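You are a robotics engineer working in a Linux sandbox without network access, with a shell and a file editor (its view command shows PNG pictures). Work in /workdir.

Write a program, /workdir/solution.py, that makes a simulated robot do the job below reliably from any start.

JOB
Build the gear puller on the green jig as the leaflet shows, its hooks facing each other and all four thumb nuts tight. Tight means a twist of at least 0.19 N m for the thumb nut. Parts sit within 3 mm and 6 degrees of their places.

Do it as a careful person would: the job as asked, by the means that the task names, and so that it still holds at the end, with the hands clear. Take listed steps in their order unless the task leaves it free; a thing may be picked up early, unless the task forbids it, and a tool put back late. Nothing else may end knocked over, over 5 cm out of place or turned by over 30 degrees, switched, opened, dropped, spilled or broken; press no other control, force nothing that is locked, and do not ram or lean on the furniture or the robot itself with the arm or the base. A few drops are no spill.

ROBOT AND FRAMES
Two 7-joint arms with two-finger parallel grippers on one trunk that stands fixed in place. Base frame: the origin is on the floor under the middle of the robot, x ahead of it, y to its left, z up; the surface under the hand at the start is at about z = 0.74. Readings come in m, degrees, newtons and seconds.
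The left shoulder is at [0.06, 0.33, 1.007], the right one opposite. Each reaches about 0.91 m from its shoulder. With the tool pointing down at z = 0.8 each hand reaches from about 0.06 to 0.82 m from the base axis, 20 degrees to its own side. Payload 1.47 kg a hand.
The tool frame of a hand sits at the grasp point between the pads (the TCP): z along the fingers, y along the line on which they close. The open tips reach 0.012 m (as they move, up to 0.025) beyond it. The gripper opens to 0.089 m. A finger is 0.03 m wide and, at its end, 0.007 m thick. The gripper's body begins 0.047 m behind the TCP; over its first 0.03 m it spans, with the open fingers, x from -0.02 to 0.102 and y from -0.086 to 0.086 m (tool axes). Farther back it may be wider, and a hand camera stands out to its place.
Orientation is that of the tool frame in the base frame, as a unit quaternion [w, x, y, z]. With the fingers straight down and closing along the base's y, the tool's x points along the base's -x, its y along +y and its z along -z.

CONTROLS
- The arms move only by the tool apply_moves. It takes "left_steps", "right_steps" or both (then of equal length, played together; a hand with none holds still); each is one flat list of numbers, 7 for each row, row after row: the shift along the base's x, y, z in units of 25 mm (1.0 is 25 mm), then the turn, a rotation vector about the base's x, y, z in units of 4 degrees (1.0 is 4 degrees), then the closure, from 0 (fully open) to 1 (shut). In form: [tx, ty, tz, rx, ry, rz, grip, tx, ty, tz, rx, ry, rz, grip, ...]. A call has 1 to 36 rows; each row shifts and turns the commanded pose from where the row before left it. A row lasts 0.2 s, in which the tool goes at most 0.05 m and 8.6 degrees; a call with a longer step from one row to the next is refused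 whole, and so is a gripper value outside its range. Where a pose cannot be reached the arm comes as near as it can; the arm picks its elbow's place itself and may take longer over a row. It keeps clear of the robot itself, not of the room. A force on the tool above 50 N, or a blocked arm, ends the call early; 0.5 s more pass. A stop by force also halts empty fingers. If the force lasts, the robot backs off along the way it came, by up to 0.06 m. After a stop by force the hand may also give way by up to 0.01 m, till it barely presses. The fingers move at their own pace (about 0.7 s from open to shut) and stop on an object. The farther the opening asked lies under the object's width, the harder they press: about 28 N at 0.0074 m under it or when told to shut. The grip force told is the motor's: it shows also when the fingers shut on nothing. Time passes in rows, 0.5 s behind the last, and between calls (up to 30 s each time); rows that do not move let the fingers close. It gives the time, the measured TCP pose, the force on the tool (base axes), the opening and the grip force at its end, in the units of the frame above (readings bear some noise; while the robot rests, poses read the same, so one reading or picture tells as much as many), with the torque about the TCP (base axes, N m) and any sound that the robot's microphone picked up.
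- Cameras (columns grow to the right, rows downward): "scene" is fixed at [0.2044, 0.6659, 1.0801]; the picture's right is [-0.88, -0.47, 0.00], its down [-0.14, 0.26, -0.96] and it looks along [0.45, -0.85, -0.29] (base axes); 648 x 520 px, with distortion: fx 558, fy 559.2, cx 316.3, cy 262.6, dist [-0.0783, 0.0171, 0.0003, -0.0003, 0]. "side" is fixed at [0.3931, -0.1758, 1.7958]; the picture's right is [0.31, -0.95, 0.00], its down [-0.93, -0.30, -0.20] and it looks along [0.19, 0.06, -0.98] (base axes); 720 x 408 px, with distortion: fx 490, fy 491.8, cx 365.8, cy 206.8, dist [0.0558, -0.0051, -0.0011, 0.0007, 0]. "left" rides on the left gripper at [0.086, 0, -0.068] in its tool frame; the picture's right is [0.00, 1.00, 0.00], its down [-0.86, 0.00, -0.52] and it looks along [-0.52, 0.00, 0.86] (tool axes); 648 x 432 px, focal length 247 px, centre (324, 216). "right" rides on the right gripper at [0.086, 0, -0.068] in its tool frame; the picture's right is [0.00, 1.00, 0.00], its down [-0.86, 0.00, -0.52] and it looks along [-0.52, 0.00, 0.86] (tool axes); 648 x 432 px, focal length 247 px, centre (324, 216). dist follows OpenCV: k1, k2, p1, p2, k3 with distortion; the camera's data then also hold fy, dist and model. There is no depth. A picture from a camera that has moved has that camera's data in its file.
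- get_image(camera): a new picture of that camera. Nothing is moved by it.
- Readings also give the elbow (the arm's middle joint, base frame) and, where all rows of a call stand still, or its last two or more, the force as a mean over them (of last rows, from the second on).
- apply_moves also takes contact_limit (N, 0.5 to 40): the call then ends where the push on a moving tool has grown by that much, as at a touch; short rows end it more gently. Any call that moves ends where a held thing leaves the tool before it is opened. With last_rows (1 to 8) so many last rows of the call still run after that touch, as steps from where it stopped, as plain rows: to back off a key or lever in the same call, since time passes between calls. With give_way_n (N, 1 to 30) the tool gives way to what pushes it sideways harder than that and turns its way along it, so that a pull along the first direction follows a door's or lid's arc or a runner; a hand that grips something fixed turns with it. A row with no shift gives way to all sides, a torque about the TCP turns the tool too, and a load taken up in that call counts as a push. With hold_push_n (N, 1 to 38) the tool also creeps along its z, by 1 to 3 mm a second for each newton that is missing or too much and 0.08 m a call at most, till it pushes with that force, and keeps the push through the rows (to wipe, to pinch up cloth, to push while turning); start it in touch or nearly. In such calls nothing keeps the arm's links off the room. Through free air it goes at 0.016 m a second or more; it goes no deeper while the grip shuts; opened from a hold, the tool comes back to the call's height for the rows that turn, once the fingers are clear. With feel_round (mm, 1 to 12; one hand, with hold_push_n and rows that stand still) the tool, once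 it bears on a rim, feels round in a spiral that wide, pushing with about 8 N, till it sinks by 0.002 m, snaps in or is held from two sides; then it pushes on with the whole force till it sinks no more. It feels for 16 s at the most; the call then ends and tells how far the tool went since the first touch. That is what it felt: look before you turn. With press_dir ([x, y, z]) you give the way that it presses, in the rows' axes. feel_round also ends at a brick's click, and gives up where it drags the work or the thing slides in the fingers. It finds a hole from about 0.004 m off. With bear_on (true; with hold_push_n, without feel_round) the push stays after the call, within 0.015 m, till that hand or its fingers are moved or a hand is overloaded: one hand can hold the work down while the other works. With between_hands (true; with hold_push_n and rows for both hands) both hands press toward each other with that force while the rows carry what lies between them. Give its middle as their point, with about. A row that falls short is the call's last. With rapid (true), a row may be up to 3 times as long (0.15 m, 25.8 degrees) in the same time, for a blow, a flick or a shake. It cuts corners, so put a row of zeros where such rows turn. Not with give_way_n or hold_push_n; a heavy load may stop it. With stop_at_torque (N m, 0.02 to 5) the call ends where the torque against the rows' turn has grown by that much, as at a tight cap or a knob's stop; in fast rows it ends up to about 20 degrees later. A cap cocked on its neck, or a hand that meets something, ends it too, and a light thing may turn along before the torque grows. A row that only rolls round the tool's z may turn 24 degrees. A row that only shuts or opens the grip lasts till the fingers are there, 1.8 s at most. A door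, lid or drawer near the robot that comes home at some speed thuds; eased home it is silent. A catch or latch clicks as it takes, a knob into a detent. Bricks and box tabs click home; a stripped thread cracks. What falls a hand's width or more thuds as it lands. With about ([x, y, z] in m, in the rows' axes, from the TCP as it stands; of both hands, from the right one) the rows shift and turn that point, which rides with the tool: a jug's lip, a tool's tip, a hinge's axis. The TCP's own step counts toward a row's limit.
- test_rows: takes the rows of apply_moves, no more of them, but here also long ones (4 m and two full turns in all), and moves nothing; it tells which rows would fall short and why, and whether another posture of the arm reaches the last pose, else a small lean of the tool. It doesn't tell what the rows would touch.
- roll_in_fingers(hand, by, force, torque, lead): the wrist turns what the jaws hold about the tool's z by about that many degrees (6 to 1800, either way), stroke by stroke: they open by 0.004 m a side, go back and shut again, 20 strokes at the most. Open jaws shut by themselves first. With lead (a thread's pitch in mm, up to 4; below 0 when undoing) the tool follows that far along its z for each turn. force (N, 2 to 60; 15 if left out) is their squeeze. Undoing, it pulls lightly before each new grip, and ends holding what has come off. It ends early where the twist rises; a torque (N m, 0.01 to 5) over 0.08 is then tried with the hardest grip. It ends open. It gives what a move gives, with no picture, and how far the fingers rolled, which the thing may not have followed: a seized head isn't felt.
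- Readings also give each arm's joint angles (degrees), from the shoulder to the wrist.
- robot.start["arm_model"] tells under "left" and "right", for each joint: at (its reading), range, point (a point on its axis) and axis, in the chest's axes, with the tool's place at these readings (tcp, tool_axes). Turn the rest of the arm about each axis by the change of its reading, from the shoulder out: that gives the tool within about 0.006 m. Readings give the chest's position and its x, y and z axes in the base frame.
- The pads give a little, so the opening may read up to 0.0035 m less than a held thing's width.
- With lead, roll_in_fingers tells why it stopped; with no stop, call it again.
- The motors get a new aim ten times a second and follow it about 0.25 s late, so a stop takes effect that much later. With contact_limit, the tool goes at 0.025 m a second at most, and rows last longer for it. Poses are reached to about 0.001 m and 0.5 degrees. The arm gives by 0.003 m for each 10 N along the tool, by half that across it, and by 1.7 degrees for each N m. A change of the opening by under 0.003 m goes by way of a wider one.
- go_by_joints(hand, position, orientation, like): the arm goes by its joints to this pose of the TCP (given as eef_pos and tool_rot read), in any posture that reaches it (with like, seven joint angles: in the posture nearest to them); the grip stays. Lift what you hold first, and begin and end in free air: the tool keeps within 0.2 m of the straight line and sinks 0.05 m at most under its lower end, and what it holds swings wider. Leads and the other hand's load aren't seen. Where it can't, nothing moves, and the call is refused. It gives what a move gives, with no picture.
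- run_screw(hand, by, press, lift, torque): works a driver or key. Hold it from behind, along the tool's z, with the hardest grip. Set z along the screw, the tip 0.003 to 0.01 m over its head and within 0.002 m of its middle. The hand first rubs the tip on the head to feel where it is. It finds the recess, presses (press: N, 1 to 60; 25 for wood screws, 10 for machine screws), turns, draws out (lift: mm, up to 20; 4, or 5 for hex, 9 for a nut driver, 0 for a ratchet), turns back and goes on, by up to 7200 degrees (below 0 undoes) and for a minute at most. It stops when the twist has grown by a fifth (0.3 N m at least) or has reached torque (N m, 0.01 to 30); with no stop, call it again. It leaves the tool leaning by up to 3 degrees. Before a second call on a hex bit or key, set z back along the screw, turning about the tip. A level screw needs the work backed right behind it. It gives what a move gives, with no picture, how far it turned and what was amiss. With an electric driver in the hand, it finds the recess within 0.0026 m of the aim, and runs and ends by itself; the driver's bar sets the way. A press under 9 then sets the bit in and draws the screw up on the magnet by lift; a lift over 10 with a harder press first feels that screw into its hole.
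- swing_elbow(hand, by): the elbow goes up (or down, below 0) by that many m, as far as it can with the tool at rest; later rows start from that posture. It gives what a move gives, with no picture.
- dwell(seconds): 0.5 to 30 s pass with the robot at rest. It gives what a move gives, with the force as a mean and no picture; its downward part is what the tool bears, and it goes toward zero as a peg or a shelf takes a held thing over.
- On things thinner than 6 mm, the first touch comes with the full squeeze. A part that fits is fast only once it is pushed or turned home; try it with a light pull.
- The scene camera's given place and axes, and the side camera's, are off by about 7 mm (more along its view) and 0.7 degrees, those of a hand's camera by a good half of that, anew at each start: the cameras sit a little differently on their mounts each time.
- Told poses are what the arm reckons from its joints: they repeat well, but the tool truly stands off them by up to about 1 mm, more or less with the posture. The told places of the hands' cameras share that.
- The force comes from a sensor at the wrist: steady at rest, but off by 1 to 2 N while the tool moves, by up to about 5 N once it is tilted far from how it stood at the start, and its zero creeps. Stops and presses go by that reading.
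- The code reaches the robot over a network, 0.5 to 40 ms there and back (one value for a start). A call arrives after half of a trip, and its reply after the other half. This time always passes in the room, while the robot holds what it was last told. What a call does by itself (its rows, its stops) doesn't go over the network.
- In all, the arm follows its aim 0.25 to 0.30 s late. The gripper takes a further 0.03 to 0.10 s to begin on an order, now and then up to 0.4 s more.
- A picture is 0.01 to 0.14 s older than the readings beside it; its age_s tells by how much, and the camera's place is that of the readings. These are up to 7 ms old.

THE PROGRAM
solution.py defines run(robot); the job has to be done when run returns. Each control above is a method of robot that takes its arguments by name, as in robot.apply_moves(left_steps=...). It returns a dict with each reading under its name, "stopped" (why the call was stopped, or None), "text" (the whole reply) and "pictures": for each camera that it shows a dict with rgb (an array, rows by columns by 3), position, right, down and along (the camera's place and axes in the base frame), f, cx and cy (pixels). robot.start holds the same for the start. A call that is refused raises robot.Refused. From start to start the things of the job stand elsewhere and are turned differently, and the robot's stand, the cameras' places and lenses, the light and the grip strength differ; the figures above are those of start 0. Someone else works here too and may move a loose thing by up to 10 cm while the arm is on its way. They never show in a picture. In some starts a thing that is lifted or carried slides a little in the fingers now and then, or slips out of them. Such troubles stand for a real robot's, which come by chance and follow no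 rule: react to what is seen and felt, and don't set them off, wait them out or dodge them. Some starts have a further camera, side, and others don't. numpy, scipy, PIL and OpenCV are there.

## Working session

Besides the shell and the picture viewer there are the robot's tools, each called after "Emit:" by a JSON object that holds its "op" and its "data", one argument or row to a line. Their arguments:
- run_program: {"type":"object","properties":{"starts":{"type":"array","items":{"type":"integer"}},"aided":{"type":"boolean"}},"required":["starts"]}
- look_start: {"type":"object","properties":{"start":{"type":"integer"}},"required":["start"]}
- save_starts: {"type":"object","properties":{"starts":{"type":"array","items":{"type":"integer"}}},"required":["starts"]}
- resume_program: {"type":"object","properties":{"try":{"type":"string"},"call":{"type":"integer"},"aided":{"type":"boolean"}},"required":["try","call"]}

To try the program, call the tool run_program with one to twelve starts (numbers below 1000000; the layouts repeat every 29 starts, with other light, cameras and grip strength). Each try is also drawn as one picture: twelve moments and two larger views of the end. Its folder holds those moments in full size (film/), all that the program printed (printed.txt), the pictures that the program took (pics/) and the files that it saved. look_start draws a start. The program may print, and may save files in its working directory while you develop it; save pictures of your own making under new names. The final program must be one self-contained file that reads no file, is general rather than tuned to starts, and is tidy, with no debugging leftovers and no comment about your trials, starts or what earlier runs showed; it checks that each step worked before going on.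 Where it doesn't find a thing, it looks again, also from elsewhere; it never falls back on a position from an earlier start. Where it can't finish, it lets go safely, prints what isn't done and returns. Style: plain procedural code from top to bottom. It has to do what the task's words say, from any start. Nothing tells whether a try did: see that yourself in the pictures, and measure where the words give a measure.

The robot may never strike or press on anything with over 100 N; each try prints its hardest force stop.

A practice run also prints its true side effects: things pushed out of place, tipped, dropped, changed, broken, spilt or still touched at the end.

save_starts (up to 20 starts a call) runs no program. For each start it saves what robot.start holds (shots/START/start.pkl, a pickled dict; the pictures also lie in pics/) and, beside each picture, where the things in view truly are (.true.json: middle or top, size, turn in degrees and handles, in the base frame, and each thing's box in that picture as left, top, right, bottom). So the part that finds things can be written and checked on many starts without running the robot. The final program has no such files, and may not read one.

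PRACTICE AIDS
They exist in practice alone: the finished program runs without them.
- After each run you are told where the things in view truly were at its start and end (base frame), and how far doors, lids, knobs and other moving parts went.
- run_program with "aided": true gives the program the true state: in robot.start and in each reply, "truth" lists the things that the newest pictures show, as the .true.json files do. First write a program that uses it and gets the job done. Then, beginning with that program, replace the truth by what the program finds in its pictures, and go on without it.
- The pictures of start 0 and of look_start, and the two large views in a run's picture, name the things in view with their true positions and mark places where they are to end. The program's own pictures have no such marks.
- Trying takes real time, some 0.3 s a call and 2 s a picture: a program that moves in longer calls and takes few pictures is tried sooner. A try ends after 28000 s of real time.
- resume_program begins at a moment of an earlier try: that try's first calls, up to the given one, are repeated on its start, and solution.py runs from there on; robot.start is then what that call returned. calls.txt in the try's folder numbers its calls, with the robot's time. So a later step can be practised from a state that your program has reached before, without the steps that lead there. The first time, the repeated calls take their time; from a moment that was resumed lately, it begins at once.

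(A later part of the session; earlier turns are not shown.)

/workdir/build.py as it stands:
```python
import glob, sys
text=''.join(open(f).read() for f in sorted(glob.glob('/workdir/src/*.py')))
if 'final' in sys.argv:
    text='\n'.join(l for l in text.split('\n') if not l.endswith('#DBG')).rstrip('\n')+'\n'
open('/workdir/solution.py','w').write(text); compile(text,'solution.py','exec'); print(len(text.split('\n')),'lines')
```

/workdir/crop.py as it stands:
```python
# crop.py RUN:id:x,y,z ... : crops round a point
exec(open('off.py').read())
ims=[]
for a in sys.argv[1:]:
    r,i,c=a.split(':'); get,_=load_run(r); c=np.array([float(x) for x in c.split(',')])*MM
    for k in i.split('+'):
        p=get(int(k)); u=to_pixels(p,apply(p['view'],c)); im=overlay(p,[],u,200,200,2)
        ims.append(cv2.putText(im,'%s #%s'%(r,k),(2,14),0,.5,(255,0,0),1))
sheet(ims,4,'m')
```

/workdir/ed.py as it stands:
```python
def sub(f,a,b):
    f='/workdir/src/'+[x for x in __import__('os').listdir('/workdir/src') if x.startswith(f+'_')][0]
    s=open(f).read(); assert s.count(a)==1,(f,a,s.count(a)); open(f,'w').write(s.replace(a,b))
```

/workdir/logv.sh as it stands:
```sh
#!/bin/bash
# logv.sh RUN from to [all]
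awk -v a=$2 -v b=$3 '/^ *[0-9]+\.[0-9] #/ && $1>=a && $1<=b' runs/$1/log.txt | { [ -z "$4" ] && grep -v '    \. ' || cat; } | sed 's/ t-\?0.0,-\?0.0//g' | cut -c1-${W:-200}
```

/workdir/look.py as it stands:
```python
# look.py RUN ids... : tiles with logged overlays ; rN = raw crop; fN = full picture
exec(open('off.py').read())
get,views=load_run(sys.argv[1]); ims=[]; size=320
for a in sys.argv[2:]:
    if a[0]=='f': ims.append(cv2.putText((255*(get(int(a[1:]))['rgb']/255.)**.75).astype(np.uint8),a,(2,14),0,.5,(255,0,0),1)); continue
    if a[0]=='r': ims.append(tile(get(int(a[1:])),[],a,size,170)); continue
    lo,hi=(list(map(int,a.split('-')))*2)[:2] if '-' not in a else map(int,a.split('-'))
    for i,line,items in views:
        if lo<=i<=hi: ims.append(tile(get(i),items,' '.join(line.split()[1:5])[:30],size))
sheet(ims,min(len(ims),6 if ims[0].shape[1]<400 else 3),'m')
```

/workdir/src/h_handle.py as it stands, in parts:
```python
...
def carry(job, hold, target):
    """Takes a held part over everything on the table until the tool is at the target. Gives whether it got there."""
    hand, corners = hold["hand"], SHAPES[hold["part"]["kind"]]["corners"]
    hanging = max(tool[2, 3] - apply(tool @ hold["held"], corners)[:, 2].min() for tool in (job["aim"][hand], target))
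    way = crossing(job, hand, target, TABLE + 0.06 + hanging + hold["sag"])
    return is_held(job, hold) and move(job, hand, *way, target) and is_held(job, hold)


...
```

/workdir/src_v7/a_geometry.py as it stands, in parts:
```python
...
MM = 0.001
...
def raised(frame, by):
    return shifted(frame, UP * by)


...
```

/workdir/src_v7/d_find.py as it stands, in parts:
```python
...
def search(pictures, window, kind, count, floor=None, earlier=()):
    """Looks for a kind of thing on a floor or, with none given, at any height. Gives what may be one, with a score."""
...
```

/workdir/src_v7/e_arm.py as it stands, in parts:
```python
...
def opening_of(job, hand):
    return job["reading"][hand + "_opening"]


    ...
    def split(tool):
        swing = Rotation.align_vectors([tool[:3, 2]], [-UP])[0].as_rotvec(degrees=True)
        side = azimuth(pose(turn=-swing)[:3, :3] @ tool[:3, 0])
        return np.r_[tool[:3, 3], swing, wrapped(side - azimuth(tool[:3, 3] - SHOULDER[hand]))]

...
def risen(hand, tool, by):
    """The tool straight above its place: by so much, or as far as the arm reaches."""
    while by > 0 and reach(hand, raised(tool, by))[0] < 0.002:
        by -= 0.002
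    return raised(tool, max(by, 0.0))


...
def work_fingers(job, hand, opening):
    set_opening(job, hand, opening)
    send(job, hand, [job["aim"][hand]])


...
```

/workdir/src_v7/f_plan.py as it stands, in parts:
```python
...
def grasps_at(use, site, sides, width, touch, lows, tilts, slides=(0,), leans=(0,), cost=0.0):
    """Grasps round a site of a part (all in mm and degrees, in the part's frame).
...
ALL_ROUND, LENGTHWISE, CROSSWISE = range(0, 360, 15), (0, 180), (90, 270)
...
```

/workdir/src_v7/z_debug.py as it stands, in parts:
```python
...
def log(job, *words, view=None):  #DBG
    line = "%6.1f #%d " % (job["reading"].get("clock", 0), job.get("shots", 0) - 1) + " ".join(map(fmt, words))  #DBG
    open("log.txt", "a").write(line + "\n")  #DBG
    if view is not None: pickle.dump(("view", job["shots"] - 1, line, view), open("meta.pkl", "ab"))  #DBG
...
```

View /workdir/pics/m.png

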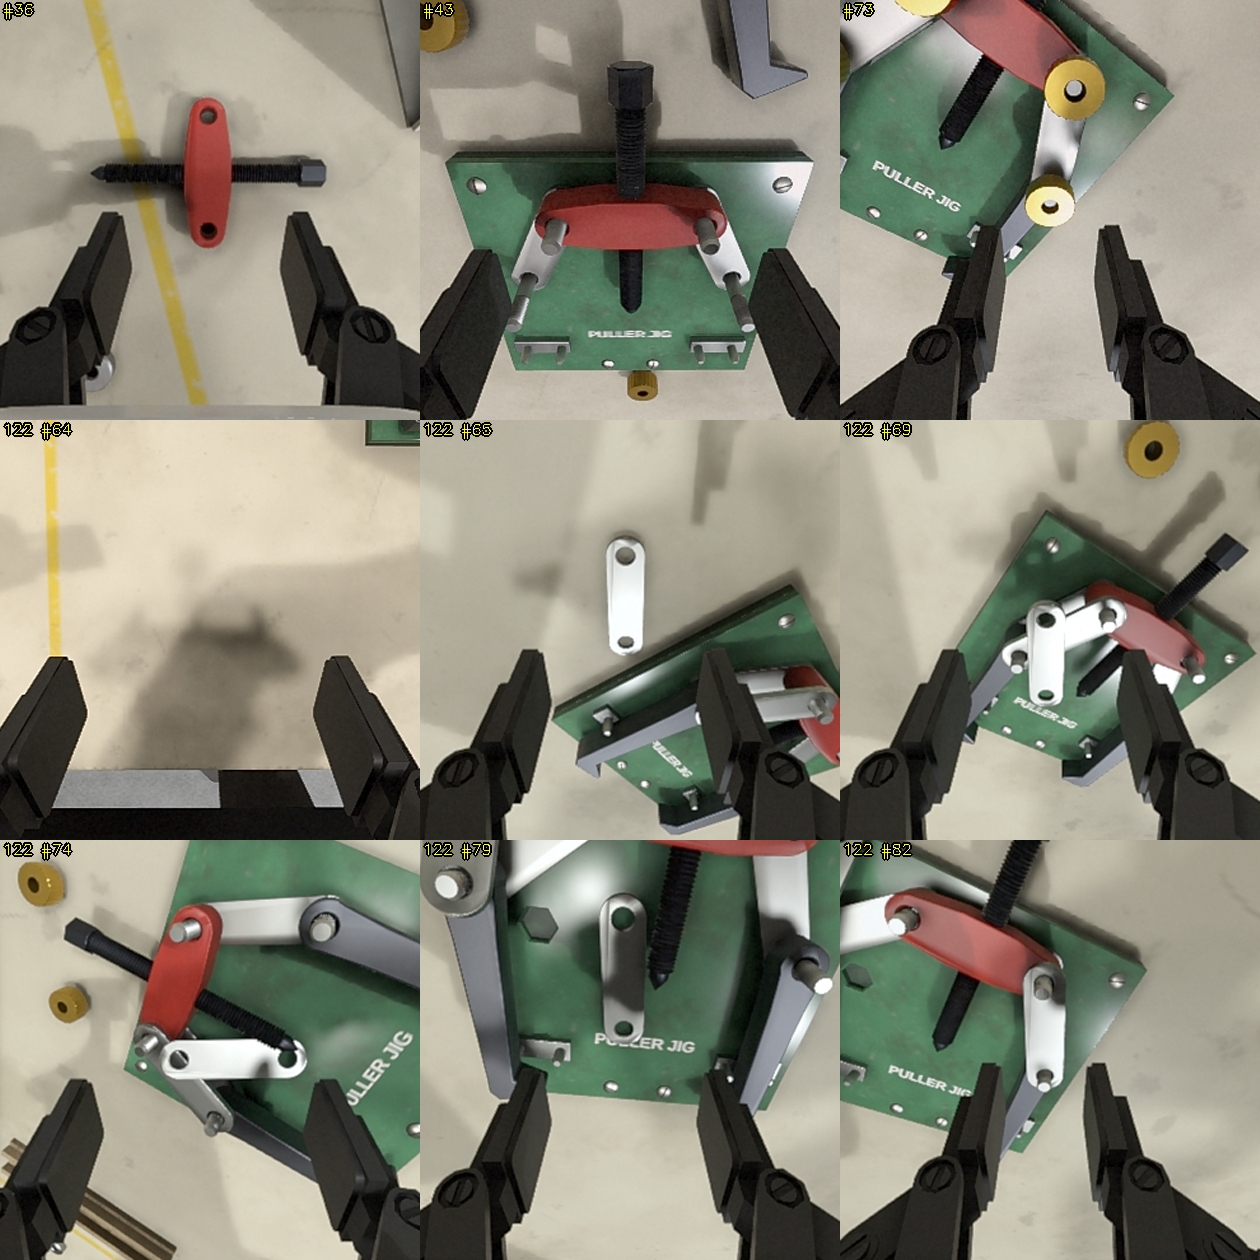

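```bash
cd /workdir && W=185 ./logv.sh 022_start122 600 676 all | grep -v "miss " | grep -v "op 88" | cut -c1-185; python3 look.py 022_start122 69-70 74; cp pics/m.png pics/m1.png; python3 crop.py 022_start122:66+67+68+70+71+72+73+74:655,-70,770
```

```text
 601.0 #65    . r rows 1  (630.6 12.9 766.7 y54.7 t0.0,0.2) F [0.30 0.60 1.5] M [-0.04 0.07 0.01] op 19.9 22.6   
 601.0 #65    out 0
 602.7 #65    . r rows 5  (630.6 12.3 821.8 y54.7 t0.0,0.2) F [0.30 0.20 -0.30] M [-0.02 0.04 0.00] op 19.9 22.5   
 602.7 #65 SEAT strap 0.111 (664.8 -159.1 798.7 y25.8)
 604.6 #65    . r rows 10  (651.8 -93.0 826.6 y36.7 t-0.1,0.1) F [0.40 0.00 -0.70] M [-0.03 0.06 -0.01] op 0.0 17.9 stopped in row 8 (right hand): the held thing left the tool;  
 604.6 #65 LOST strap
 605.8 #65    . r rows 3  (652.2 -92.8 826.8 y37.0 t-0.1,0.1) F [0.40 0.10 0.20] M [-0.01 0.06 -0.01] op 0.0 18.2   
 606.8 #65    . r rows 1  (652.2 -92.8 826.8 y37.0 t-0.1,0.1) F [0.70 0.30 -0.10] M [-0.03 0.11 -0.01] op 8.1 0.1   
 607.8 #65    . r rows 2  (652.2 -92.6 846.9 y37.0 t-0.1,0.1) F [0.30 0.10 -0.20] M [0.00 0.06 -0.01] op 8.1 0.1   
 607.8 #65 LOOK NEAR ['strap'] [0.65 -0.09]
 618.6 #68 found strap 0.685 (648.9 -71.5 776.9 y33.1 t0.3,-0.5)
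 618.6 #68 PICK strap right False 35.2 (674.1 -55.3 802.1 y33.1 t0.3,-0.5) 0.032 0.0002
 623.4 #68    . r rows 8  (674.5 -56.4 890.6 y32.8 t0.1,-0.4) F [0.40 0.00 0.00] M [0.01 0.06 0.00] op 59.9 0   
 624.6 #68    . r joints (674.0 -54.5 890.5 y33.2 t0.3,-0.3) F [0.70 -0.30 0.10] M [0.05 0.12 -0.01] op 59.9 0.1   
 625.8 #68    . r rows 3  (674.1 -55.3 842.5 y33.2 t0.2,-0.7) F [0.60 -0.10 0.30] M [0.02 0.10 0.00] op 59.9 0   
 625.8 #69 check strap 0.7 [0.7] (649.2 -71.5 776.9 y33.2 t0.3,-0.5) was strap (648.9 -71.5 776.9 y33.1 t0.3,-0.5)
 627.1 #69    . r rows 1  (674.0 -55.5 842.3 y33.2 t0.3,-0.6) F [0.40 -0.30 -0.10] M [0.04 0.06 0.00] op 31.9 0   
 629.2 #69    . r rows 8 {'contact_limit': 5} (674.0 -55.3 805.8 y33.2 t0.3,-0.6) F [0.40 0.10 0.20] M [-0.01 0.06 0.00] op 31.9 0   
 631.0 #69    . r rows 13 {'contact_limit': 2} (674.3 -55.0 803.7 y33.2 t0.3,-0.5) F [0.40 0.10 0.90] M [-0.03 0.07 -0.01] op 31.9 0.1 stopped in row 6 (right hand): the force on the to
 631.0 #69 touch 1.58
 631.8 #69    . r rows 1  (674.3 -55.2 804.5 y33.2 t0.3,-0.6) F [0.60 0.10 0.00] M [-0.02 0.10 -0.01] op 31.9 0   
 633.0 #69    . r rows 1  (674.2 -55.2 804.6 y33.2 t0.3,-0.6) F [0.30 0.20 0.50] M [-0.03 0.09 0.00] op 0.0 18.6   
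 633.0 #69 MISSED 0
 634.2 #69    . r rows 1  (674.1 -55.1 805.1 y33.2 t0.3,-0.5) F [0.40 0.60 1.5] M [-0.02 0.08 0.00] op 31.9 0   
 635.5 #69    . r rows 4  (674.6 -55.3 844.6 y33.2 t0.2,-0.7) F [0.80 0.20 0.20] M [-0.03 0.12 -0.01] op 31.9 0   
 635.5 #69 PICK strap right False 36 (649.3 -71.6 789.9 y-56.8 t0.3,-0.5) 0.087 -0.004
 639.6 #69    . r rows 16  (650.1 -71.8 890.4 y-56.8 t0.1,-0.7) F [0.30 0.30 -0.30] M [-0.04 0.06 -0.01] op 86.8 0.1   
 641.0 #69    . r rows 4  (649.6 -71.4 830.0 y-56.7 t0.5,-0.7) F [0.50 0.20 0.20] M [-0.03 0.09 0.00] op 86.8 0   
 641.0 #70 check strap 0.277 [0.28] (650.0 -74.1 776.9 y36.4 t0.3,-0.5) was strap (649.2 -71.5 776.9 y33.2 t0.3,-0.5)
 641.0 #70 LOOK NEAR ['strap'] [0.65 -0.07]
 644.1 #70    . r rows 12  (534.5 -72.0 889.5 y-0.2 t-28.2,-0.1) F [0.30 0.60 -0.30] M [-0.08 0.03 -0.05] op 86.8 0.1   
 645.8 #70    . r joints (534.5 -71.1 890.2 y0.1 t-27.8,0.2) F [0.60 0.40 -0.10] M [-0.04 0.07 -0.03] op 86.8 0.1   
 646.9 #70    . r rows 2  (534.1 -72.0 869.3 y-0.1 t-28.0,0.0) F [0.40 0.40 0.10] M [-0.05 0.09 -0.03] op 86.8 0.1   
 648.5 #71    . r rows 5  (635.0 -11.4 889.9 y-0.1 t-27.9,0.0) F [0.40 0.40 0.20] M [-0.04 0.06 -0.02] op 86.8 0   
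 649.5 #71    . r rows 2  (635.1 -11.6 869.6 y-0.2 t-28.0,-0.1) F [0.30 0.40 -0.10] M [-0.05 0.04 -0.03] op 86.8 0   
 652.0 #72    . r rows 5  (635.1 -130.5 890.1 y0.1 t-27.9,-0.1) F [0.50 0.30 -0.20] M [-0.04 0.06 -0.03] op 86.8 0.1   
 653.8 #72    . r rows 2  (635.2 -132.0 869.5 y0.1 t-27.9,-0.1) F [0.70 0.60 0.00] M [-0.07 0.10 -0.05] op 86.8 0.1   
 653.8 #73 found strap 0.61 (647.5 -93.5 766.8 y21.5 t-12.0,-23.3)
 653.8 #73 PICK strap right False 78.8 (641.6 -99.8 787.3 y-71.0 t-21.8,-0.9) 0.08 0.0002
 659.3 #73    . r rows 12  (642.3 -98.9 890.3 y-70.8 t-21.9,-0.8) F [0.70 0.10 -0.10] M [-0.01 0.09 -0.01] op 79.5 0.1   
 660.7 #73    . r joints (641.8 -99.3 890.0 y-71.1 t-21.6,-0.7) F [0.80 0.40 0.00] M [-0.05 0.12 -0.03] op 79.5 0   
 662.1 #73    . r rows 4  (641.9 -99.6 827.9 y-71.3 t-21.6,-0.7) F [0.70 0.20 0.20] M [-0.02 0.11 -0.01] op 79.5 0   
 662.1 #74 check strap 0.753 [0.75] (647.4 -93.4 766.8 y21.9 t-11.8,-23.4) was strap (647.5 -93.5 766.8 y21.5 t-12.0,-23.3)
 662.9 #74    . r rows 1  (641.6 -99.7 827.9 y-71.2 t-21.5,-0.8) F [0.50 0.50 0.10] M [-0.07 0.08 -0.03] op 79.5 0.1   
 665.1 #74    . r rows 8 {'contact_limit': 5} (641.2 -99.8 791.1 y-70.7 t-21.6,-1.0) F [0.40 0.20 0.00] M [-0.03 0.07 -0.02] op 79.5 0   
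 668.5 #74    . r rows 13 {'contact_limit': 2} (641.3 -99.8 784.0 y-70.7 t-21.5,-0.9) F [0.40 0.10 0.50] M [-0.04 0.11 -0.02] op 80.1 0.2 stopped in row 13 (right hand): the force on th
 668.5 #74 touch -3.34
 669.3 #74    . r rows 1  (641.4 -99.7 786.3 y-70.7 t-21.6,-1.0) F [0.50 0.40 0.00] M [-0.06 0.07 -0.03] op 79.5 0.1   
 670.9 #74    . r rows 1  (638.7 -94.6 788.2 y-70.0 t-21.8,-1.4) F [-6.5 3.2 4.5] M [0.02 0.23 -0.01] op 0.0 17.5   
 670.9 #74 MISSED 0
 672.7 #74    . r rows 1  (638.6 -94.3 787.9 y-69.9 t-21.7,-1.5) F [0.40 0.30 0.60] M [-0.03 0.10 -0.01] op 80.1 0.6   
 674.0 #74    . r rows 4  (641.3 -99.0 826.3 y-70.4 t-21.7,-1.4) F [0.30 0.40 -0.30] M [-0.05 0.04 -0.02] op 80.1 0   
 674.0 #74 PICK strap right False 84.2 (640.7 -98.9 788.6 y-75.1 t-25.6,10.2) 0.08 0.0002
 676.0 #74    . r rows 5  (640.8 -99.8 889.6 y-75.2 t-25.5,10.3) F [0.70 0.30 -0.10] M [-0.04 0.08 -0.04] op 80.1 0   
```

View /workdir/pics/m.png

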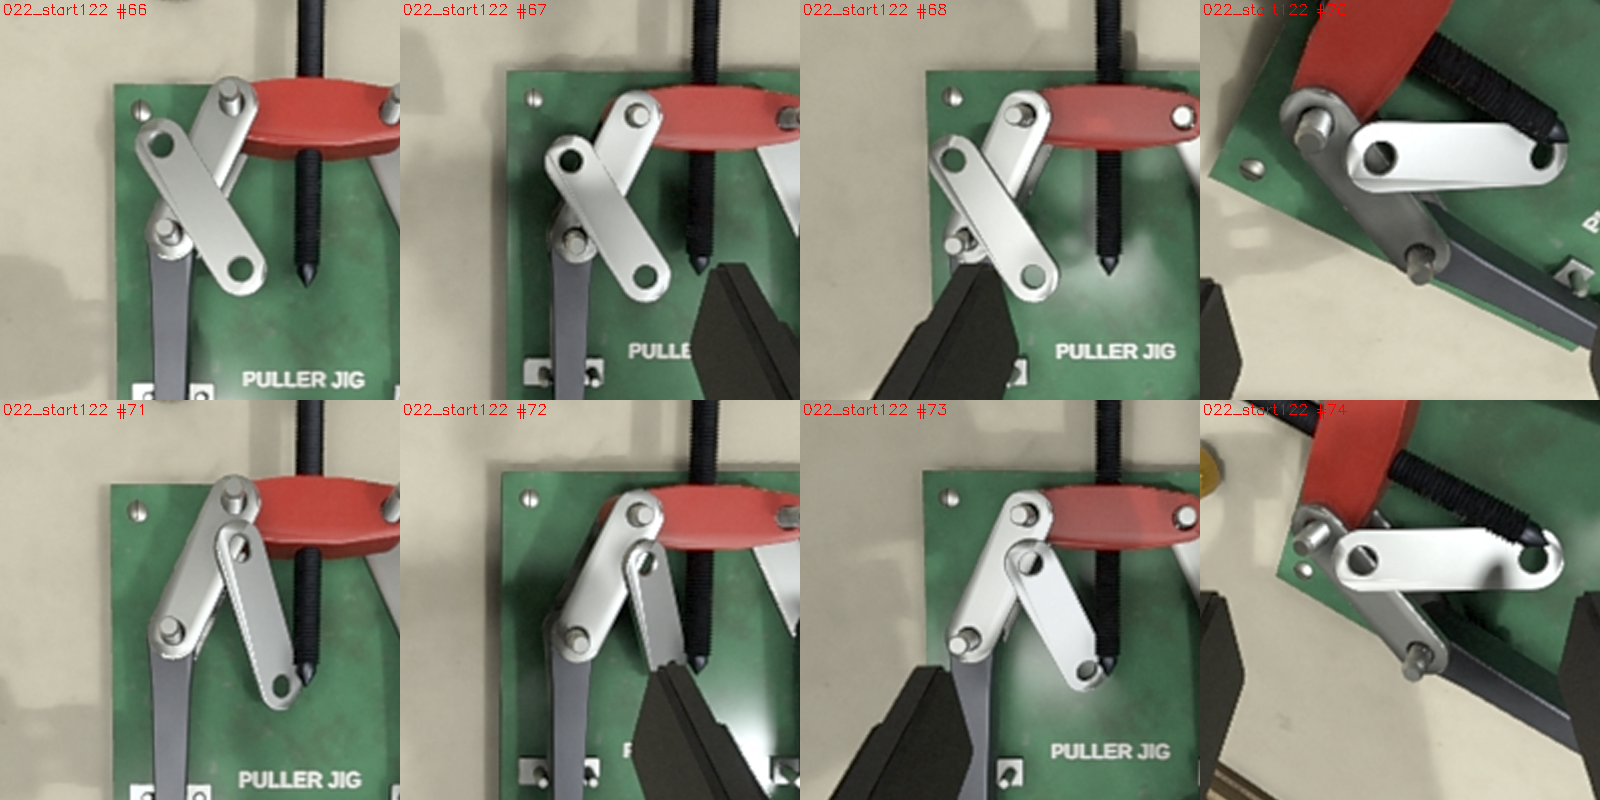

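```bash
cd /workdir && python3 - <<'E'
import glob,re,numpy as np,collections
rows=[]
for f in sorted(glob.glob('runs/01[4579]_*/log.txt')+glob.glob('runs/02*/log.txt')):
    L=[l for l in open(f) if '    . ' not in l]
    for i,l in enumerate(L):
        if ' PICK ' in l:
            nx=L[i+1:i+5]
            j=next((k for k,x in enumerate(nx) if 'MISSED' in x or ' out ' in x or ' PICK ' in x or 'LOOK' in x),None)
            if j is None or ' PICK ' in nx[j] or 'LOOK' in nx[j]: continue
            t=[float(x.split()[-1]) for x in nx[:j] if ' touch ' in x]
            kind=re.search(r'PICK (.*?) (left|right) (True|False) ([\d.]+)',l); ck=[x for x in nx[:j] if 'check' in x]
            z=float(re.search(r'\(([-\d.]+) ([-\d.]+) ([-\d.]+)',ck[0]).group(3)) if ck else 0
            rows.append((kind.group(1),kind.group(3),z if z in(740,752,755) else 'odd',float(l.split()[-1]),float(l.split()[-2])>.07,t[0] if t else None,'MISSED' in nx[j],f[5:-8],l.split()[0],nx[j].split()[-1]))
c=collections.defaultdict(lambda:[0,0])
for r in rows: k=(r[0],r[2],r[3] if r[0]=='strap' else '',r[4]); c[k][0]+=1; c[k][1]+=r[6]
for k in sorted(c,key=str): print(k,c[k])
T=np.array([(r[5],r[6]) for r in rows if r[5] is not None and r[2]!='odd'])
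for a,b in ((-9,-3),(-3,-2),(-2,-1),(-1,0),(0,.5),(.5,1),(1,1.5),(1.5,2),(2,9)): m=(T[:,0]>=a)&(T[:,0]<b); print(a,b,m.sum(),T[m,1].sum())
print([r[5:] for r in rows if r[6] and r[0]=='strap'])
E
```

```text
('bolt', 'odd', '', False) [6, 3]
('bolt', 740.0, '', False) [226, 0]
('bolt', 752.0, '', False) [11, 4]
('bolt', 755.0, '', False) [1, 0]
('hook-down leg', 740.0, '', False) [1, 0]
('hook-up leg', 'odd', '', False) [4, 4]
('hook-up leg', 740.0, '', False) [4, 0]
('left leg', 'odd', '', False) [1, 0]
('left leg', 740.0, '', False) [53, 0]
('lying bolt', 'odd', '', False) [19, 8]
('lying bolt', 740.0, '', False) [36, 4]
('lying bolt', 752.0, '', False) [12, 1]
('lying bolt', 755.0, '', False) [1, 1]
('lying nut', 740.0, '', False) [9, 0]
('lying nut', 752.0, '', False) [2, 0]
('nut', 'odd', '', False) [20, 4]
('nut', 740.0, '', False) [251, 5]
('nut', 752.0, '', False) [4, 1]
('right leg', 740.0, '', False) [60, 2]
('right leg', 755.0, '', False) [2, 0]
('strap', 'odd', -0.004, True) [1, 1]
('strap', 'odd', 0.0002, False) [9, 3]
('strap', 'odd', 0.0002, True) [3, 2]
('strap', 740.0, 0.0002, False) [66, 6]
('strap', 740.0, 0.0002, True) [1, 0]
('strap', 752.0, 0.0002, False) [12, 0]
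('strap', 752.0, 0.0002, True) [1, 0]
('strap', 755.0, -0.008, True) [6, 0]
('strap', 755.0, -0.012, True) [1, 0]
('strap', 755.0, 0.0002, False) [169, 0]
('upturned nut', 'odd', '', False) [5, 4]
('upturned nut', 740.0, '', False) [8, 2]
('upturned nut', 752.0, '', False) [2, 0]
('yoke', 'odd', '', False) [3, 0]
('yoke', 'odd', '', True) [4, 0]
('yoke', 740.0, '', False) [7, 0]
('yoke', 740.0, '', True) [59, 0]
('yoke', 752.0, '', False) [2, 0]
('yoke', 752.0, '', True) [2, 0]
('yoke', 755.0, '', False) [2, 0]
('yoke', 755.0, '', True) [2, 0]
-9 -3 4 0.0
-3 -2 0 0.0
-2 -1 17 0.0
-1 0 206 5.0
0 0.5 18 0.0
0.5 1 1 0.0
1 1.5 0 0.0
1.5 2 2 0.0
2 9 1 1.0
[(None, True, '017_start12', '1042.7', '0'), (-0.393, True, '017_start23', '369.1', '0'), (-0.691, True, '017_start8', '526.4', '0'), (-0.291, True, '019_start46', '323.6', '0'), (4.61, True, '019_start46', '966.7', '0'), (-0.691, True, '020_start103', '513.4', '0'), (-0.391, True, '020_start105', '258.4', '0'), (-1.68, True, '021_start57', '707.1', '0'), (-1.67, True, '021_start58', '324.6', '0'), (-0.291, True, '022_start112', '276.0', '0'), (1.58, True, '022_start122', '618.6', '0'), (-3.34, True, '022_start122', '653.8', '0')]
```

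```bash
cd /workdir && W=165 ./logv.sh 022_start112 284 330 all | grep -v "miss " | head -22; W=165 ./logv.sh 021_start58 330 350 all | grep -v "miss " | head -14; for s in 112 113 114 115 116 117 118 119 120 121 123; do echo $s $(grep -E "LOST|MISSED|SLID|STUCK|FELT|GONE|REVERSED|NO PLAN|ALL OVER" runs/022_start$s/log.txt | awk '{print int($1)":"$3($3=="LOST"||$3=="SLID"?"-"$4:"")}'); done
```

```text
 285.9 #31    . r rows 19  (496.4 -63.7 889.7 y90.0 t0.2,0.3) F [0.40 0.20 0.50] M [-0.02 0.07 0.00] op 60.5 0   
 287.0 #31    . r joints (494.7 -64.7 889.9 y89.8 t0.1,0.2) F [0.60 0.60 0.40] M [-0.07 0.10 0.00] op 60.5 0   
 288.4 #31    . r rows 4  (495.1 -65.2 820.7 y89.8 t0.2,0.2) F [0.60 0.60 0.30] M [-0.09 0.09 -0.01] op 60.5 0   
 288.4 #32 check strap 0.661 [0.66] (495.0 -66.3 740.0 y89.8) was strap (494.7 -65.1 740.0 y90.0)
 289.6 #32    . r rows 1  (494.5 -65.5 821.3 y89.8 t-0.0,-0.2) F [0.20 0.50 0.30] M [-0.08 0.04 0.00] op 32.4 0.1   
 292.4 #32    . r rows 11 {'contact_limit': 5} (494.8 -66.0 768.4 y89.8 t0.1,-0.2) F [0.40 0.50 0.50] M [-0.07 0.07 0.00] op 32.4 0   
 294.5 #32    . r rows 13 {'contact_limit': 2} (494.8 -65.9 764.9 y89.8 t-0.0,-0.2) F [0.70 0.20 0.40] M [-0.04 0.12 -0.01] op 32.4 0 stopped in row 8 (right hand): 
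 294.5 #32 touch -0.291
 295.2 #32    . r rows 1  (494.7 -66.0 765.7 y89.8 t-0.0,-0.2) F [0.50 0.30 0.20] M [-0.04 0.08 -0.01] op 32.4 0.1   
 296.4 #32    . r rows 1  (494.7 -66.0 765.7 y89.8 t-0.0,-0.2) F [0.70 -0.10 0.40] M [0.01 0.10 -0.01] op 0.0 20.8   
 296.4 #32 MISSED 0
 297.8 #32    . r rows 1  (494.7 -66.0 765.7 y89.8 t-0.0,-0.2) F [0.70 0.10 0.30] M [-0.01 0.12 -0.01] op 32.0 0   
 299.5 #32    . r rows 5  (495.1 -66.2 821.9 y89.8 t-0.0,-0.3) F [0.40 0.60 0.40] M [-0.09 0.07 -0.02] op 32.0 0   
 299.5 #32 PICK strap right True 1.43 (495.0 -66.3 765.2 y-90.2) 0.032 0.0002
 306.0 #32    . r rows 28  (495.1 -66.4 890.2 y-90.2 t-0.1,-0.1) F [0.50 0.10 0.80] M [-0.02 0.10 -0.01] op 59.9 0   
 307.3 #32    . r rows 4  (494.6 -66.6 820.9 y-90.2 t-0.0,-0.2) F [0.10 0.30 0.30] M [-0.05 0.03 -0.01] op 59.9 0.1   
 307.3 #33 check strap 0.0168 [0.02] (494.5 -68.5 740.0 y89.0) was strap (495.0 -66.3 740.0 y89.8)
 307.3 #33 LOOK NEAR ['strap'] [0.49 -0.07]
 311.1 #33    . r rows 16  (380.4 -66.6 890.7 y0.2 t-28.0,0.1) F [0.00 0.50 0.40] M [-0.07 0.07 -0.03] op 88.7 0.1   
 313.1 #33    . r joints (381.1 -66.0 889.9 y0.3 t-27.8,-0.1) F [0.30 0.90 0.70] M [-0.12 0.12 -0.07] op 88.7 0.1   
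 314.1 #33    . r rows 2  (381.0 -66.3 869.5 y0.3 t-27.8,-0.1) F [0.00 0.60 0.40] M [-0.06 0.05 -0.05] op 88.7 0.1   
 315.7 #34    . r rows 5  (480.9 -6.0 890.0 y-0.2 t-27.8,0.4) F [0.50 0.40 0.30] M [-0.06 0.11 -0.03] op 88.7 0   
 330.5 #44    . l rows 4  (523.6 49.2 820.3 y-64.4 t-1.8,-9.6) F [0.10 0.00 0.20] M [-0.01 0.02 0.00] op 60.0 0.1   
 330.5 #45 check strap 0.43 [0.43] (524.5 51.8 745.7 y113.8 t-2.3,-9.4) was strap (524.4 52.9 745.7 y115.4 t-2.0,-9.4)
 331.6 #45    . l rows 1  (523.6 49.2 820.4 y-64.4 t-1.8,-9.6) F [0.20 0.00 0.30] M [-0.01 0.03 0.00] op 31.9 0.1   
 334.2 #45    . l rows 10 {'contact_limit': 5} (523.6 47.4 774.5 y-66.1 t-2.0,-9.5) F [-0.20 0.00 0.30] M [-0.01 -0.02 -0.01] op 31.9 0   
 336.9 #45    . l rows 13 {'contact_limit': 2} (523.5 47.6 768.9 y-66.1 t-2.1,-9.5) F [0.10 0.20 0.50] M [-0.03 0.03 -0.01] op 31.9 0 stopped in row 11 (left hand): 
 336.9 #45 touch -1.67
 337.6 #45    . l rows 1  (523.3 47.8 769.7 y-66.1 t-2.2,-9.4) F [0.30 0.20 0.20] M [-0.04 0.05 0.00] op 31.9 0.1   
 338.9 #45    . l rows 1  (523.9 47.0 771.6 y-66.1 t-2.2,-9.4) F [0.10 -0.20 3.7] M [-0.06 0.02 -0.01] op 0.0 22.3   HT strap 0.5 -7.5 27.7 6 2
 338.9 #45 MISSED 0
 339.9 #45    . l rows 1  (523.1 47.5 770.2 y-66.1 t-2.3,-9.3) F [-0.50 -0.40 2.7] M [-0.03 -0.02 -0.02] op 31.9 0.1   
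 341.4 #45    . l rows 5  (523.8 47.9 819.3 y-66.1 t-2.3,-9.3) F [0.40 0.10 -0.30] M [-0.01 0.04 0.00] op 31.9 0   
 341.4 #45 PICK strap left False 28.8 (523.5 47.7 770.6 y113.8 t-2.3,-9.4) 0.032 0.0002
 347.7 #45    . l rows 27  (523.6 47.6 890.2 y113.8 t-2.3,-9.4) F [0.40 0.10 -0.10] M [-0.01 0.06 0.00] op 60.0 0   
 349.2 #45    . l joints (523.7 47.4 890.0 y113.8 t-2.0,-9.3) F [0.00 0.00 -0.10] M [0.00 0.00 -0.01] op 60.0 0.1   
112 296:MISSED
113 98:FELT 161:FELT 201:FELT 245:FELT
114 182:FELT 261:LOST-yoke
115 160:FELT 208:FELT 335:MISSED
116 215:FELT 309:STUCK 421:MISSED
117 931:LOST-nut
118 92:LOST-bolt 310:LOST-strap
119 189:FELT 215:FELT
120
121 187:FELT
123 133:FELT 198:FELT
```

```bash
cd /workdir && python3 - <<'E'
from ed import sub
sub('h','''    """Lowers the open fingers to a grasp, feeling for the floor if they have to come near it, and shuts them."""
    feel_floor = 0 < grasp["low"] < MM
''','''    """Lowers the open fingers to a grasp, feeling for the floor if they have to come near it, and shuts them.

    From a wide opening they shut fully only once they have met the part, so that a miss sweeps nothing along.
    """
    feel_floor, width = 0 < grasp["low"] < MM, grasp["width"]
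''')
sub('h','''    work_fingers(job, hand, 0)
    return -2.5 * MM < opening_of(job, hand) - grasp["width"] < (2.5 if grasp["use"] == "seat" else 5) * MM
''','''    for opening in [width - 0.008, 0] if width > 0.03 else [0]:
        work_fingers(job, hand, opening)
        if not -2.5 * MM < opening_of(job, hand) - width < (2.5 if grasp["use"] == "seat" else 5) * MM:
            return False
    return True
''')
sub('h','''    if not carry(job, hold, raised(tool, 0.03)):''','''    if not carry(job, hold, risen(hand, tool, 0.03 + hold["sag"])):''')
sub('f','''    + [grasp for x in (10, -10, 20, -20, 30, -30)
       for grasp in grasps_at("move", (x, 0), LENGTHWISE, 20, (14, 0.7, 3.3), (0.2,), (0, 3), cost=abs(x) / 3)]
''','''    + [grasp for x, low in product((10, -10, 20, -20, 30, -30), (0.2, -3))
       for grasp in grasps_at("move", (x, 0), LENGTHWISE, 20, (14, 0.7, 3.3), (low,), (0, 3), cost=abs(x) / 3 + low)]
''')
E
python3 build.py; (python3 plansim.py 0 2 4 6 8 10 12 14 16 18 20 22 24 26 28 > o1.txt & python3 plansim.py 1 3 5 7 9 11 13 15 17 19 21 23 25 27 > o2.txt; wait); cat o1.txt o2.txt | sort -n | cut -c1-230
```

```text
1792 lines
0 * 8s bR0/3 bR0/0 bR0/0 bL18/8 sL0/2 sR0/3 yL30/55>R0w/20 lR12/8 lR6/5 sR0/2 sL0/28>R0/3 nR0/0s318 nR0/0s318 nR0/0s318 nR0/0s318
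1 * 10s bL0/3 bL0/0 bL6/3 bL24/6 sL0/0 sL0/1 yL0w/14 lR0/5 lR18/17 sL0/4 sL18wl-8/40>L0/1 nR0/3s318 nR0/0s318 nR0/0s318 nR18/34>R0/0s318
2 * 9s bL0/3 bL6/1 bL0/0 bL42/13 sL0/1 sL0/1 yL6w/9 lR0/5 lR0/3 sL0/4 sL0/2 nR0/3s318 nR0/0s318 nR0/0s318 nR6/26>R0/0s318
3 * 9s bR0/3 bR0/0 bL0/3 bL30/10 sL0/1 sR0/21 yL6/51>R0w/12 lR0/2 lR0/2 sL0/4 sL0/29>R0/6 nR0/0s318 nR0/0s318 nR0/0s318 nR0/0s318
4 * 11s bR0/3 bR0/0 bR6/1 bL6/4 sL0/0 sL0/28>R0/4 yR0/43>R0w/8 lR0/2 lR0/2 sL0/3 sL0/28>R0/3 nR0/0s318 nR0/0s318 nR18/33>R0/0s318 nR24/36>R0/0s318
5 * 9s bL0/3 bL0/0 bL6/1 bL18/6 sL0/0 sL0/1 yL12w/12 lR0/5 lR0/2 sL0/3 sL0/1 nR0/3s318 nR0/0s318 nR0/0s318 nR12/31>R0/0s318
6 * 11s bR0/3 bR0/0 bR6/2 bL18/7 sL2/6 sL0/28>R0/3 yR0w/7 lR0/2 lR7/48>R0/3 sL2/10 sL24wl-8/45>R0/3 nR0/0s318 nR0/0s318 nR12/30>R0/0s318 nR24/35>R0/0s318
7 * 10s bL0/3 bL6/1 bR6/4 bR0/0 sL0/3 sL0/1 yL0w/6 lR0/5 lR0/2 sL0/3 sL0/1 nL0/0s318 nR0/5s318 nR18/37>L0/4s318 nL24/34>L0/1s318
8 * 8s bR0/3 bR0/0 bR0/0 bL0/3 sL0/0 sL0/1 yL12w/13 lR0/5 lR12/8 sL0/3 sL12wl-8/39>R0/3 nR0/0s318 nR0/0s318 nR0/2s318 nR18/34>R0/0s318
9 * 10s bR0/3 bR0/0 bL0/3 bL18/5 sL0/0 sL0/1 yL0/41>L0w/8 lR0/16 lR0/3 sL0/3 sL0/2 nR0/3s318 nR0/0s318 nR0/27>R0/0s318 nR18/34>R0/0s318
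10 * 6s bR0/3 bR0/0 bL0/3 bR18/8 sL0/3 sL0/1 yL12w/12 lR0/5 lR0/3 sL0/3 sL0/1 nR0/3s318 nR0/0s318 nR0/0s318 nR0/0s318
11 * 7s bR0/3 bR6/2 bL0/3 bR24/9 sL0/3 sL0/1 y(CLEAR nut)L6/26>(CLEAR nut)L0/26>L0w/6 lR0/5 lR0/2 sL0/3 sL0/1 nL0/0s318 nL0/0s318 nL0/0s318 nR0/3s318
12 * 6s bL0/3 bL0/0 bL0/0 bR0/3 sL0/3 sL0/1 yL0w/7 lR0/16 lR6/5 sL0/3 sL0/1 nR0/3s318 nR0/1s318 nR0/17s318 nR6/27>R0/0s318
13 * 6s bR0/5 bR6/3 bL0/3 bL18/5 sL0/2 sL0/28>R0/3 yR0w/6 lR18/13 lR0/2 sL0/6 sL6wl-8/39>R0/3 nR0/0s318 nR0/0s318 nR0/0s318 nR0/0s318
14 * 6s bL0/3 bL0/0 bL18/4 bL24/6 sL0/0 sL0/1 yL0w/7 lR0/5 lR0/9 sL0/4 sL6wl-8/37>R0/3 nL0/3s318 nL0/2s318 nL0/6s318 nR0/3s318
15 * 6s bL0/3 bL0/0 bR0/3 bR6/1 sL0/3 sL0/1 yL0w/7 lR0/5 lL6/14 sL0/0 sL0/1 nL0/0s318 nL0/0s318 nR0/3s318 nR30/36>R0/0s318
16 * 7s bL0/3 bL0/0 bL0/0 bL0/0 sL0/0 sL0/1 y(CLEAR left leg)L6/32>L0w/6 lL0/2 lL0/3 sL0/0 sL0/1 nR0/28>L0/3s318 nR0/3s318 nR0/1s318 nR6/26>R0/0s318
17 * 6s bL0/3 bL6/2 bR0/3 bR18/4 sL0/3 sL2/6 yL0w/9 lR12/13 lR0/3 sL0/3 sL2/10 nL0/4s318 nR0/3s318 nR0/0s318 nR0/0s318
18 * 8s bR0/3 bR0/0 bR24/8 bL24/9 sL0/0 sL0/28>R0/8 yR6w/9 lR0/2 lR0/32>R0/3 sL0/3 sL0/28>R0/3 nR0/0s318 nR0/0s318 nR0/0s318 nR6/28>R0/0s318
19 * 6s bR0/3 bR0/0 bR0/0 bL0/3 sL0/0 sL0/1 yL0w/16 lL0/15 lR30/22 sL0/3 sL0/1 nL0/0s318 nR0/3s318 nR0/0s318 nR0/0s318
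20 * 7s bL0/3 bL0/0 bL0/0 bR0/3 sL0/3 sL0/1 y(CLEAR nut)L6/26>L0w/7 lR0/5 lR0/2 sL0/3 sL0/1 nL0/0s318 nR0/3s318 nR0/0s318 nL0/7s318
21 * 7s bL0/3 bL0/0 bL0/0 bL18/4 sL0/0 sL0/1 yR6w/14 lR0/2 lR4/39>L0/6 sL0/0 sL24wl-12/41>L0/1 nR0/3s318 nR0/0s318 nR0/2s318 nR0/14s318
22 * 7s bR0/3 bR0/0 bR0/0 bR0/0 sL0/3 sL0/1 yL0w/12 lR0/5 lR0/4 sL0/3 sL0/1 nL0/0s318 nR0/3s318 nR0/0s318 nR0/0s318
23 * 9s bL0/3 bL0/0 bL0/1 bL54/45>L0/0 sL0/0 sL0/1 yL0w/7 lL0/3 lR0/6 sL0/4 sL0/1 nL0/0s318 nL0/0s318 nL0/0s318 nL0/2s318
24 * 7s bL0/3 bL6/1 bR0/3 bR0/0 sL0/3 sL0/1 yL0w/7 lR0/5 lR0/3 sL0/3 sL0/1 nR0/3s318 nR0/0s318 nR0/0s318 nR12/30>R0/0s318
25 * 8s bR6/6 bR18/4 bL6/4 bL18/4 sL0/35>R2/10 sL0/28>R0/5 y(CLEAR nut)R12/82>R36w/25 lR0/2 lR0/3 sL0/37>R4/12 sL12wl-8/41>R0/4 nR12/50s120 nR12/50s162 nR0/0s318 nR0/0s318
26 * 7s bR0/3 bR0/0 bL0/3 bL24/7 sL0/1 sR0/17 yR0w/7 lR0/2 lR30/20 sL0/4 sL0/29>R0/3 nR0/0s318 nR0/0s318 nR0/28>R0/0s318 nR18/33>R0/0s318
27 * 6s bL0/3 bL0/0 bR6/4 bR30/9 sL0/3 sL0/1 yL0w/6 lR0/5 lR0/4 sL0/3 sL0/1 nL0/0s318 nL0/2s318 nR0/3s318 nR0/0s318
28 * 7s bL0/3 bL6/1 bR0/3 bL24/9 sL0/0 sL0/1 yL0w/7 lR6/8 lR0/4 sL0/3 sL0/1 nL0/0s318 nR0/3s318 nR0/0s318 nR18/34>R0/0s318
```

```bash
cd /workdir; cat > events.sh <<'E'
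#!/bin/bash
for d in runs/$1_start*; do echo ${d#*start} $(grep -E "LOST|MISSED|SLID|STUCK|GONE|REVERSED|NO PLAN|ALL OVER|CHECKED|REFUSED" $d/log.txt | awk '{print int($1)":"$3($3=="LOST"||$3=="SLID"?"-"$4:"")}') "| grip" $(grep -m1 -B1 STROKE $d/log.txt >/dev/null; grep " op 2[23]" $d/log.txt | tail -1 | sed 's/.* op [0-9.]* //' | cut -d' ' -f1) "| tighten" $(awk '/STROKE/{if(n)printf "%s ",s; n=1; c=0} /tighten/{c++; s=c"@"$4$6}END{print s}' $d/log.txt) $(cat $d/printed.txt); done
E
chmod +x events.sh; ./events.sh 022 | cut -c1-260
```

```text
112 156:CHECKED 296:MISSED | grip 25.1 | tighten 17@0.19True 18@0.19True 11@0.19True 7@0.26True
113 | grip 27.3 | tighten 3@0.26True 5@0.26True 3@0.26True 5@0.26True
114 261:LOST-yoke | grip 28 | tighten 11@0.19True 10@0.26True 11@0.19True 12@0.19True
115 335:MISSED | grip 24 | tighten 17@0.19True 10@0.26True 5@0.26True 17@0.19True
116 113:CHECKED 147:CHECKED 309:STUCK 421:MISSED | grip 27.7 | tighten 4@0.26True 6@0.26True 6@0.26True 10@0.26True
117 116:CHECKED 931:LOST-nut | grip 28.1 | tighten 11@0.19True 11@0.19True 11@0.19True 17@0.19True
118 92:LOST-bolt 310:LOST-strap | grip 27.8 | tighten 3@0.26True 6@0.26True 11@0.19True 6@0.26True
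119 | grip 27.7 | tighten 5@0.26True 11@0.19True 3@0.26True 4@0.26True
120 140:CHECKED | grip 27.6 | tighten 11@0.19True 11@0.19True 11@0.19True 11@0.19True
121 113:CHECKED 147:CHECKED | grip 20.8 | tighten 5@0.26True 4@0.26True 12@0.26True 17@0.19True
122 477:LOST-strap 514:LOOK 604:LOST-strap 633:MISSED 670:MISSED 755:LOST-nut 1429:LOST-nut | grip 22.6 | tighten 19@0.19True 36@0.19False Not done: these parts aren't in place: nut, nut Not done: the full twist wasn't felt on 1 of the nuts.
123 | grip 27.8 | tighten 11@0.19True 11@0.19True 4@0.26True 11@0.19True
```

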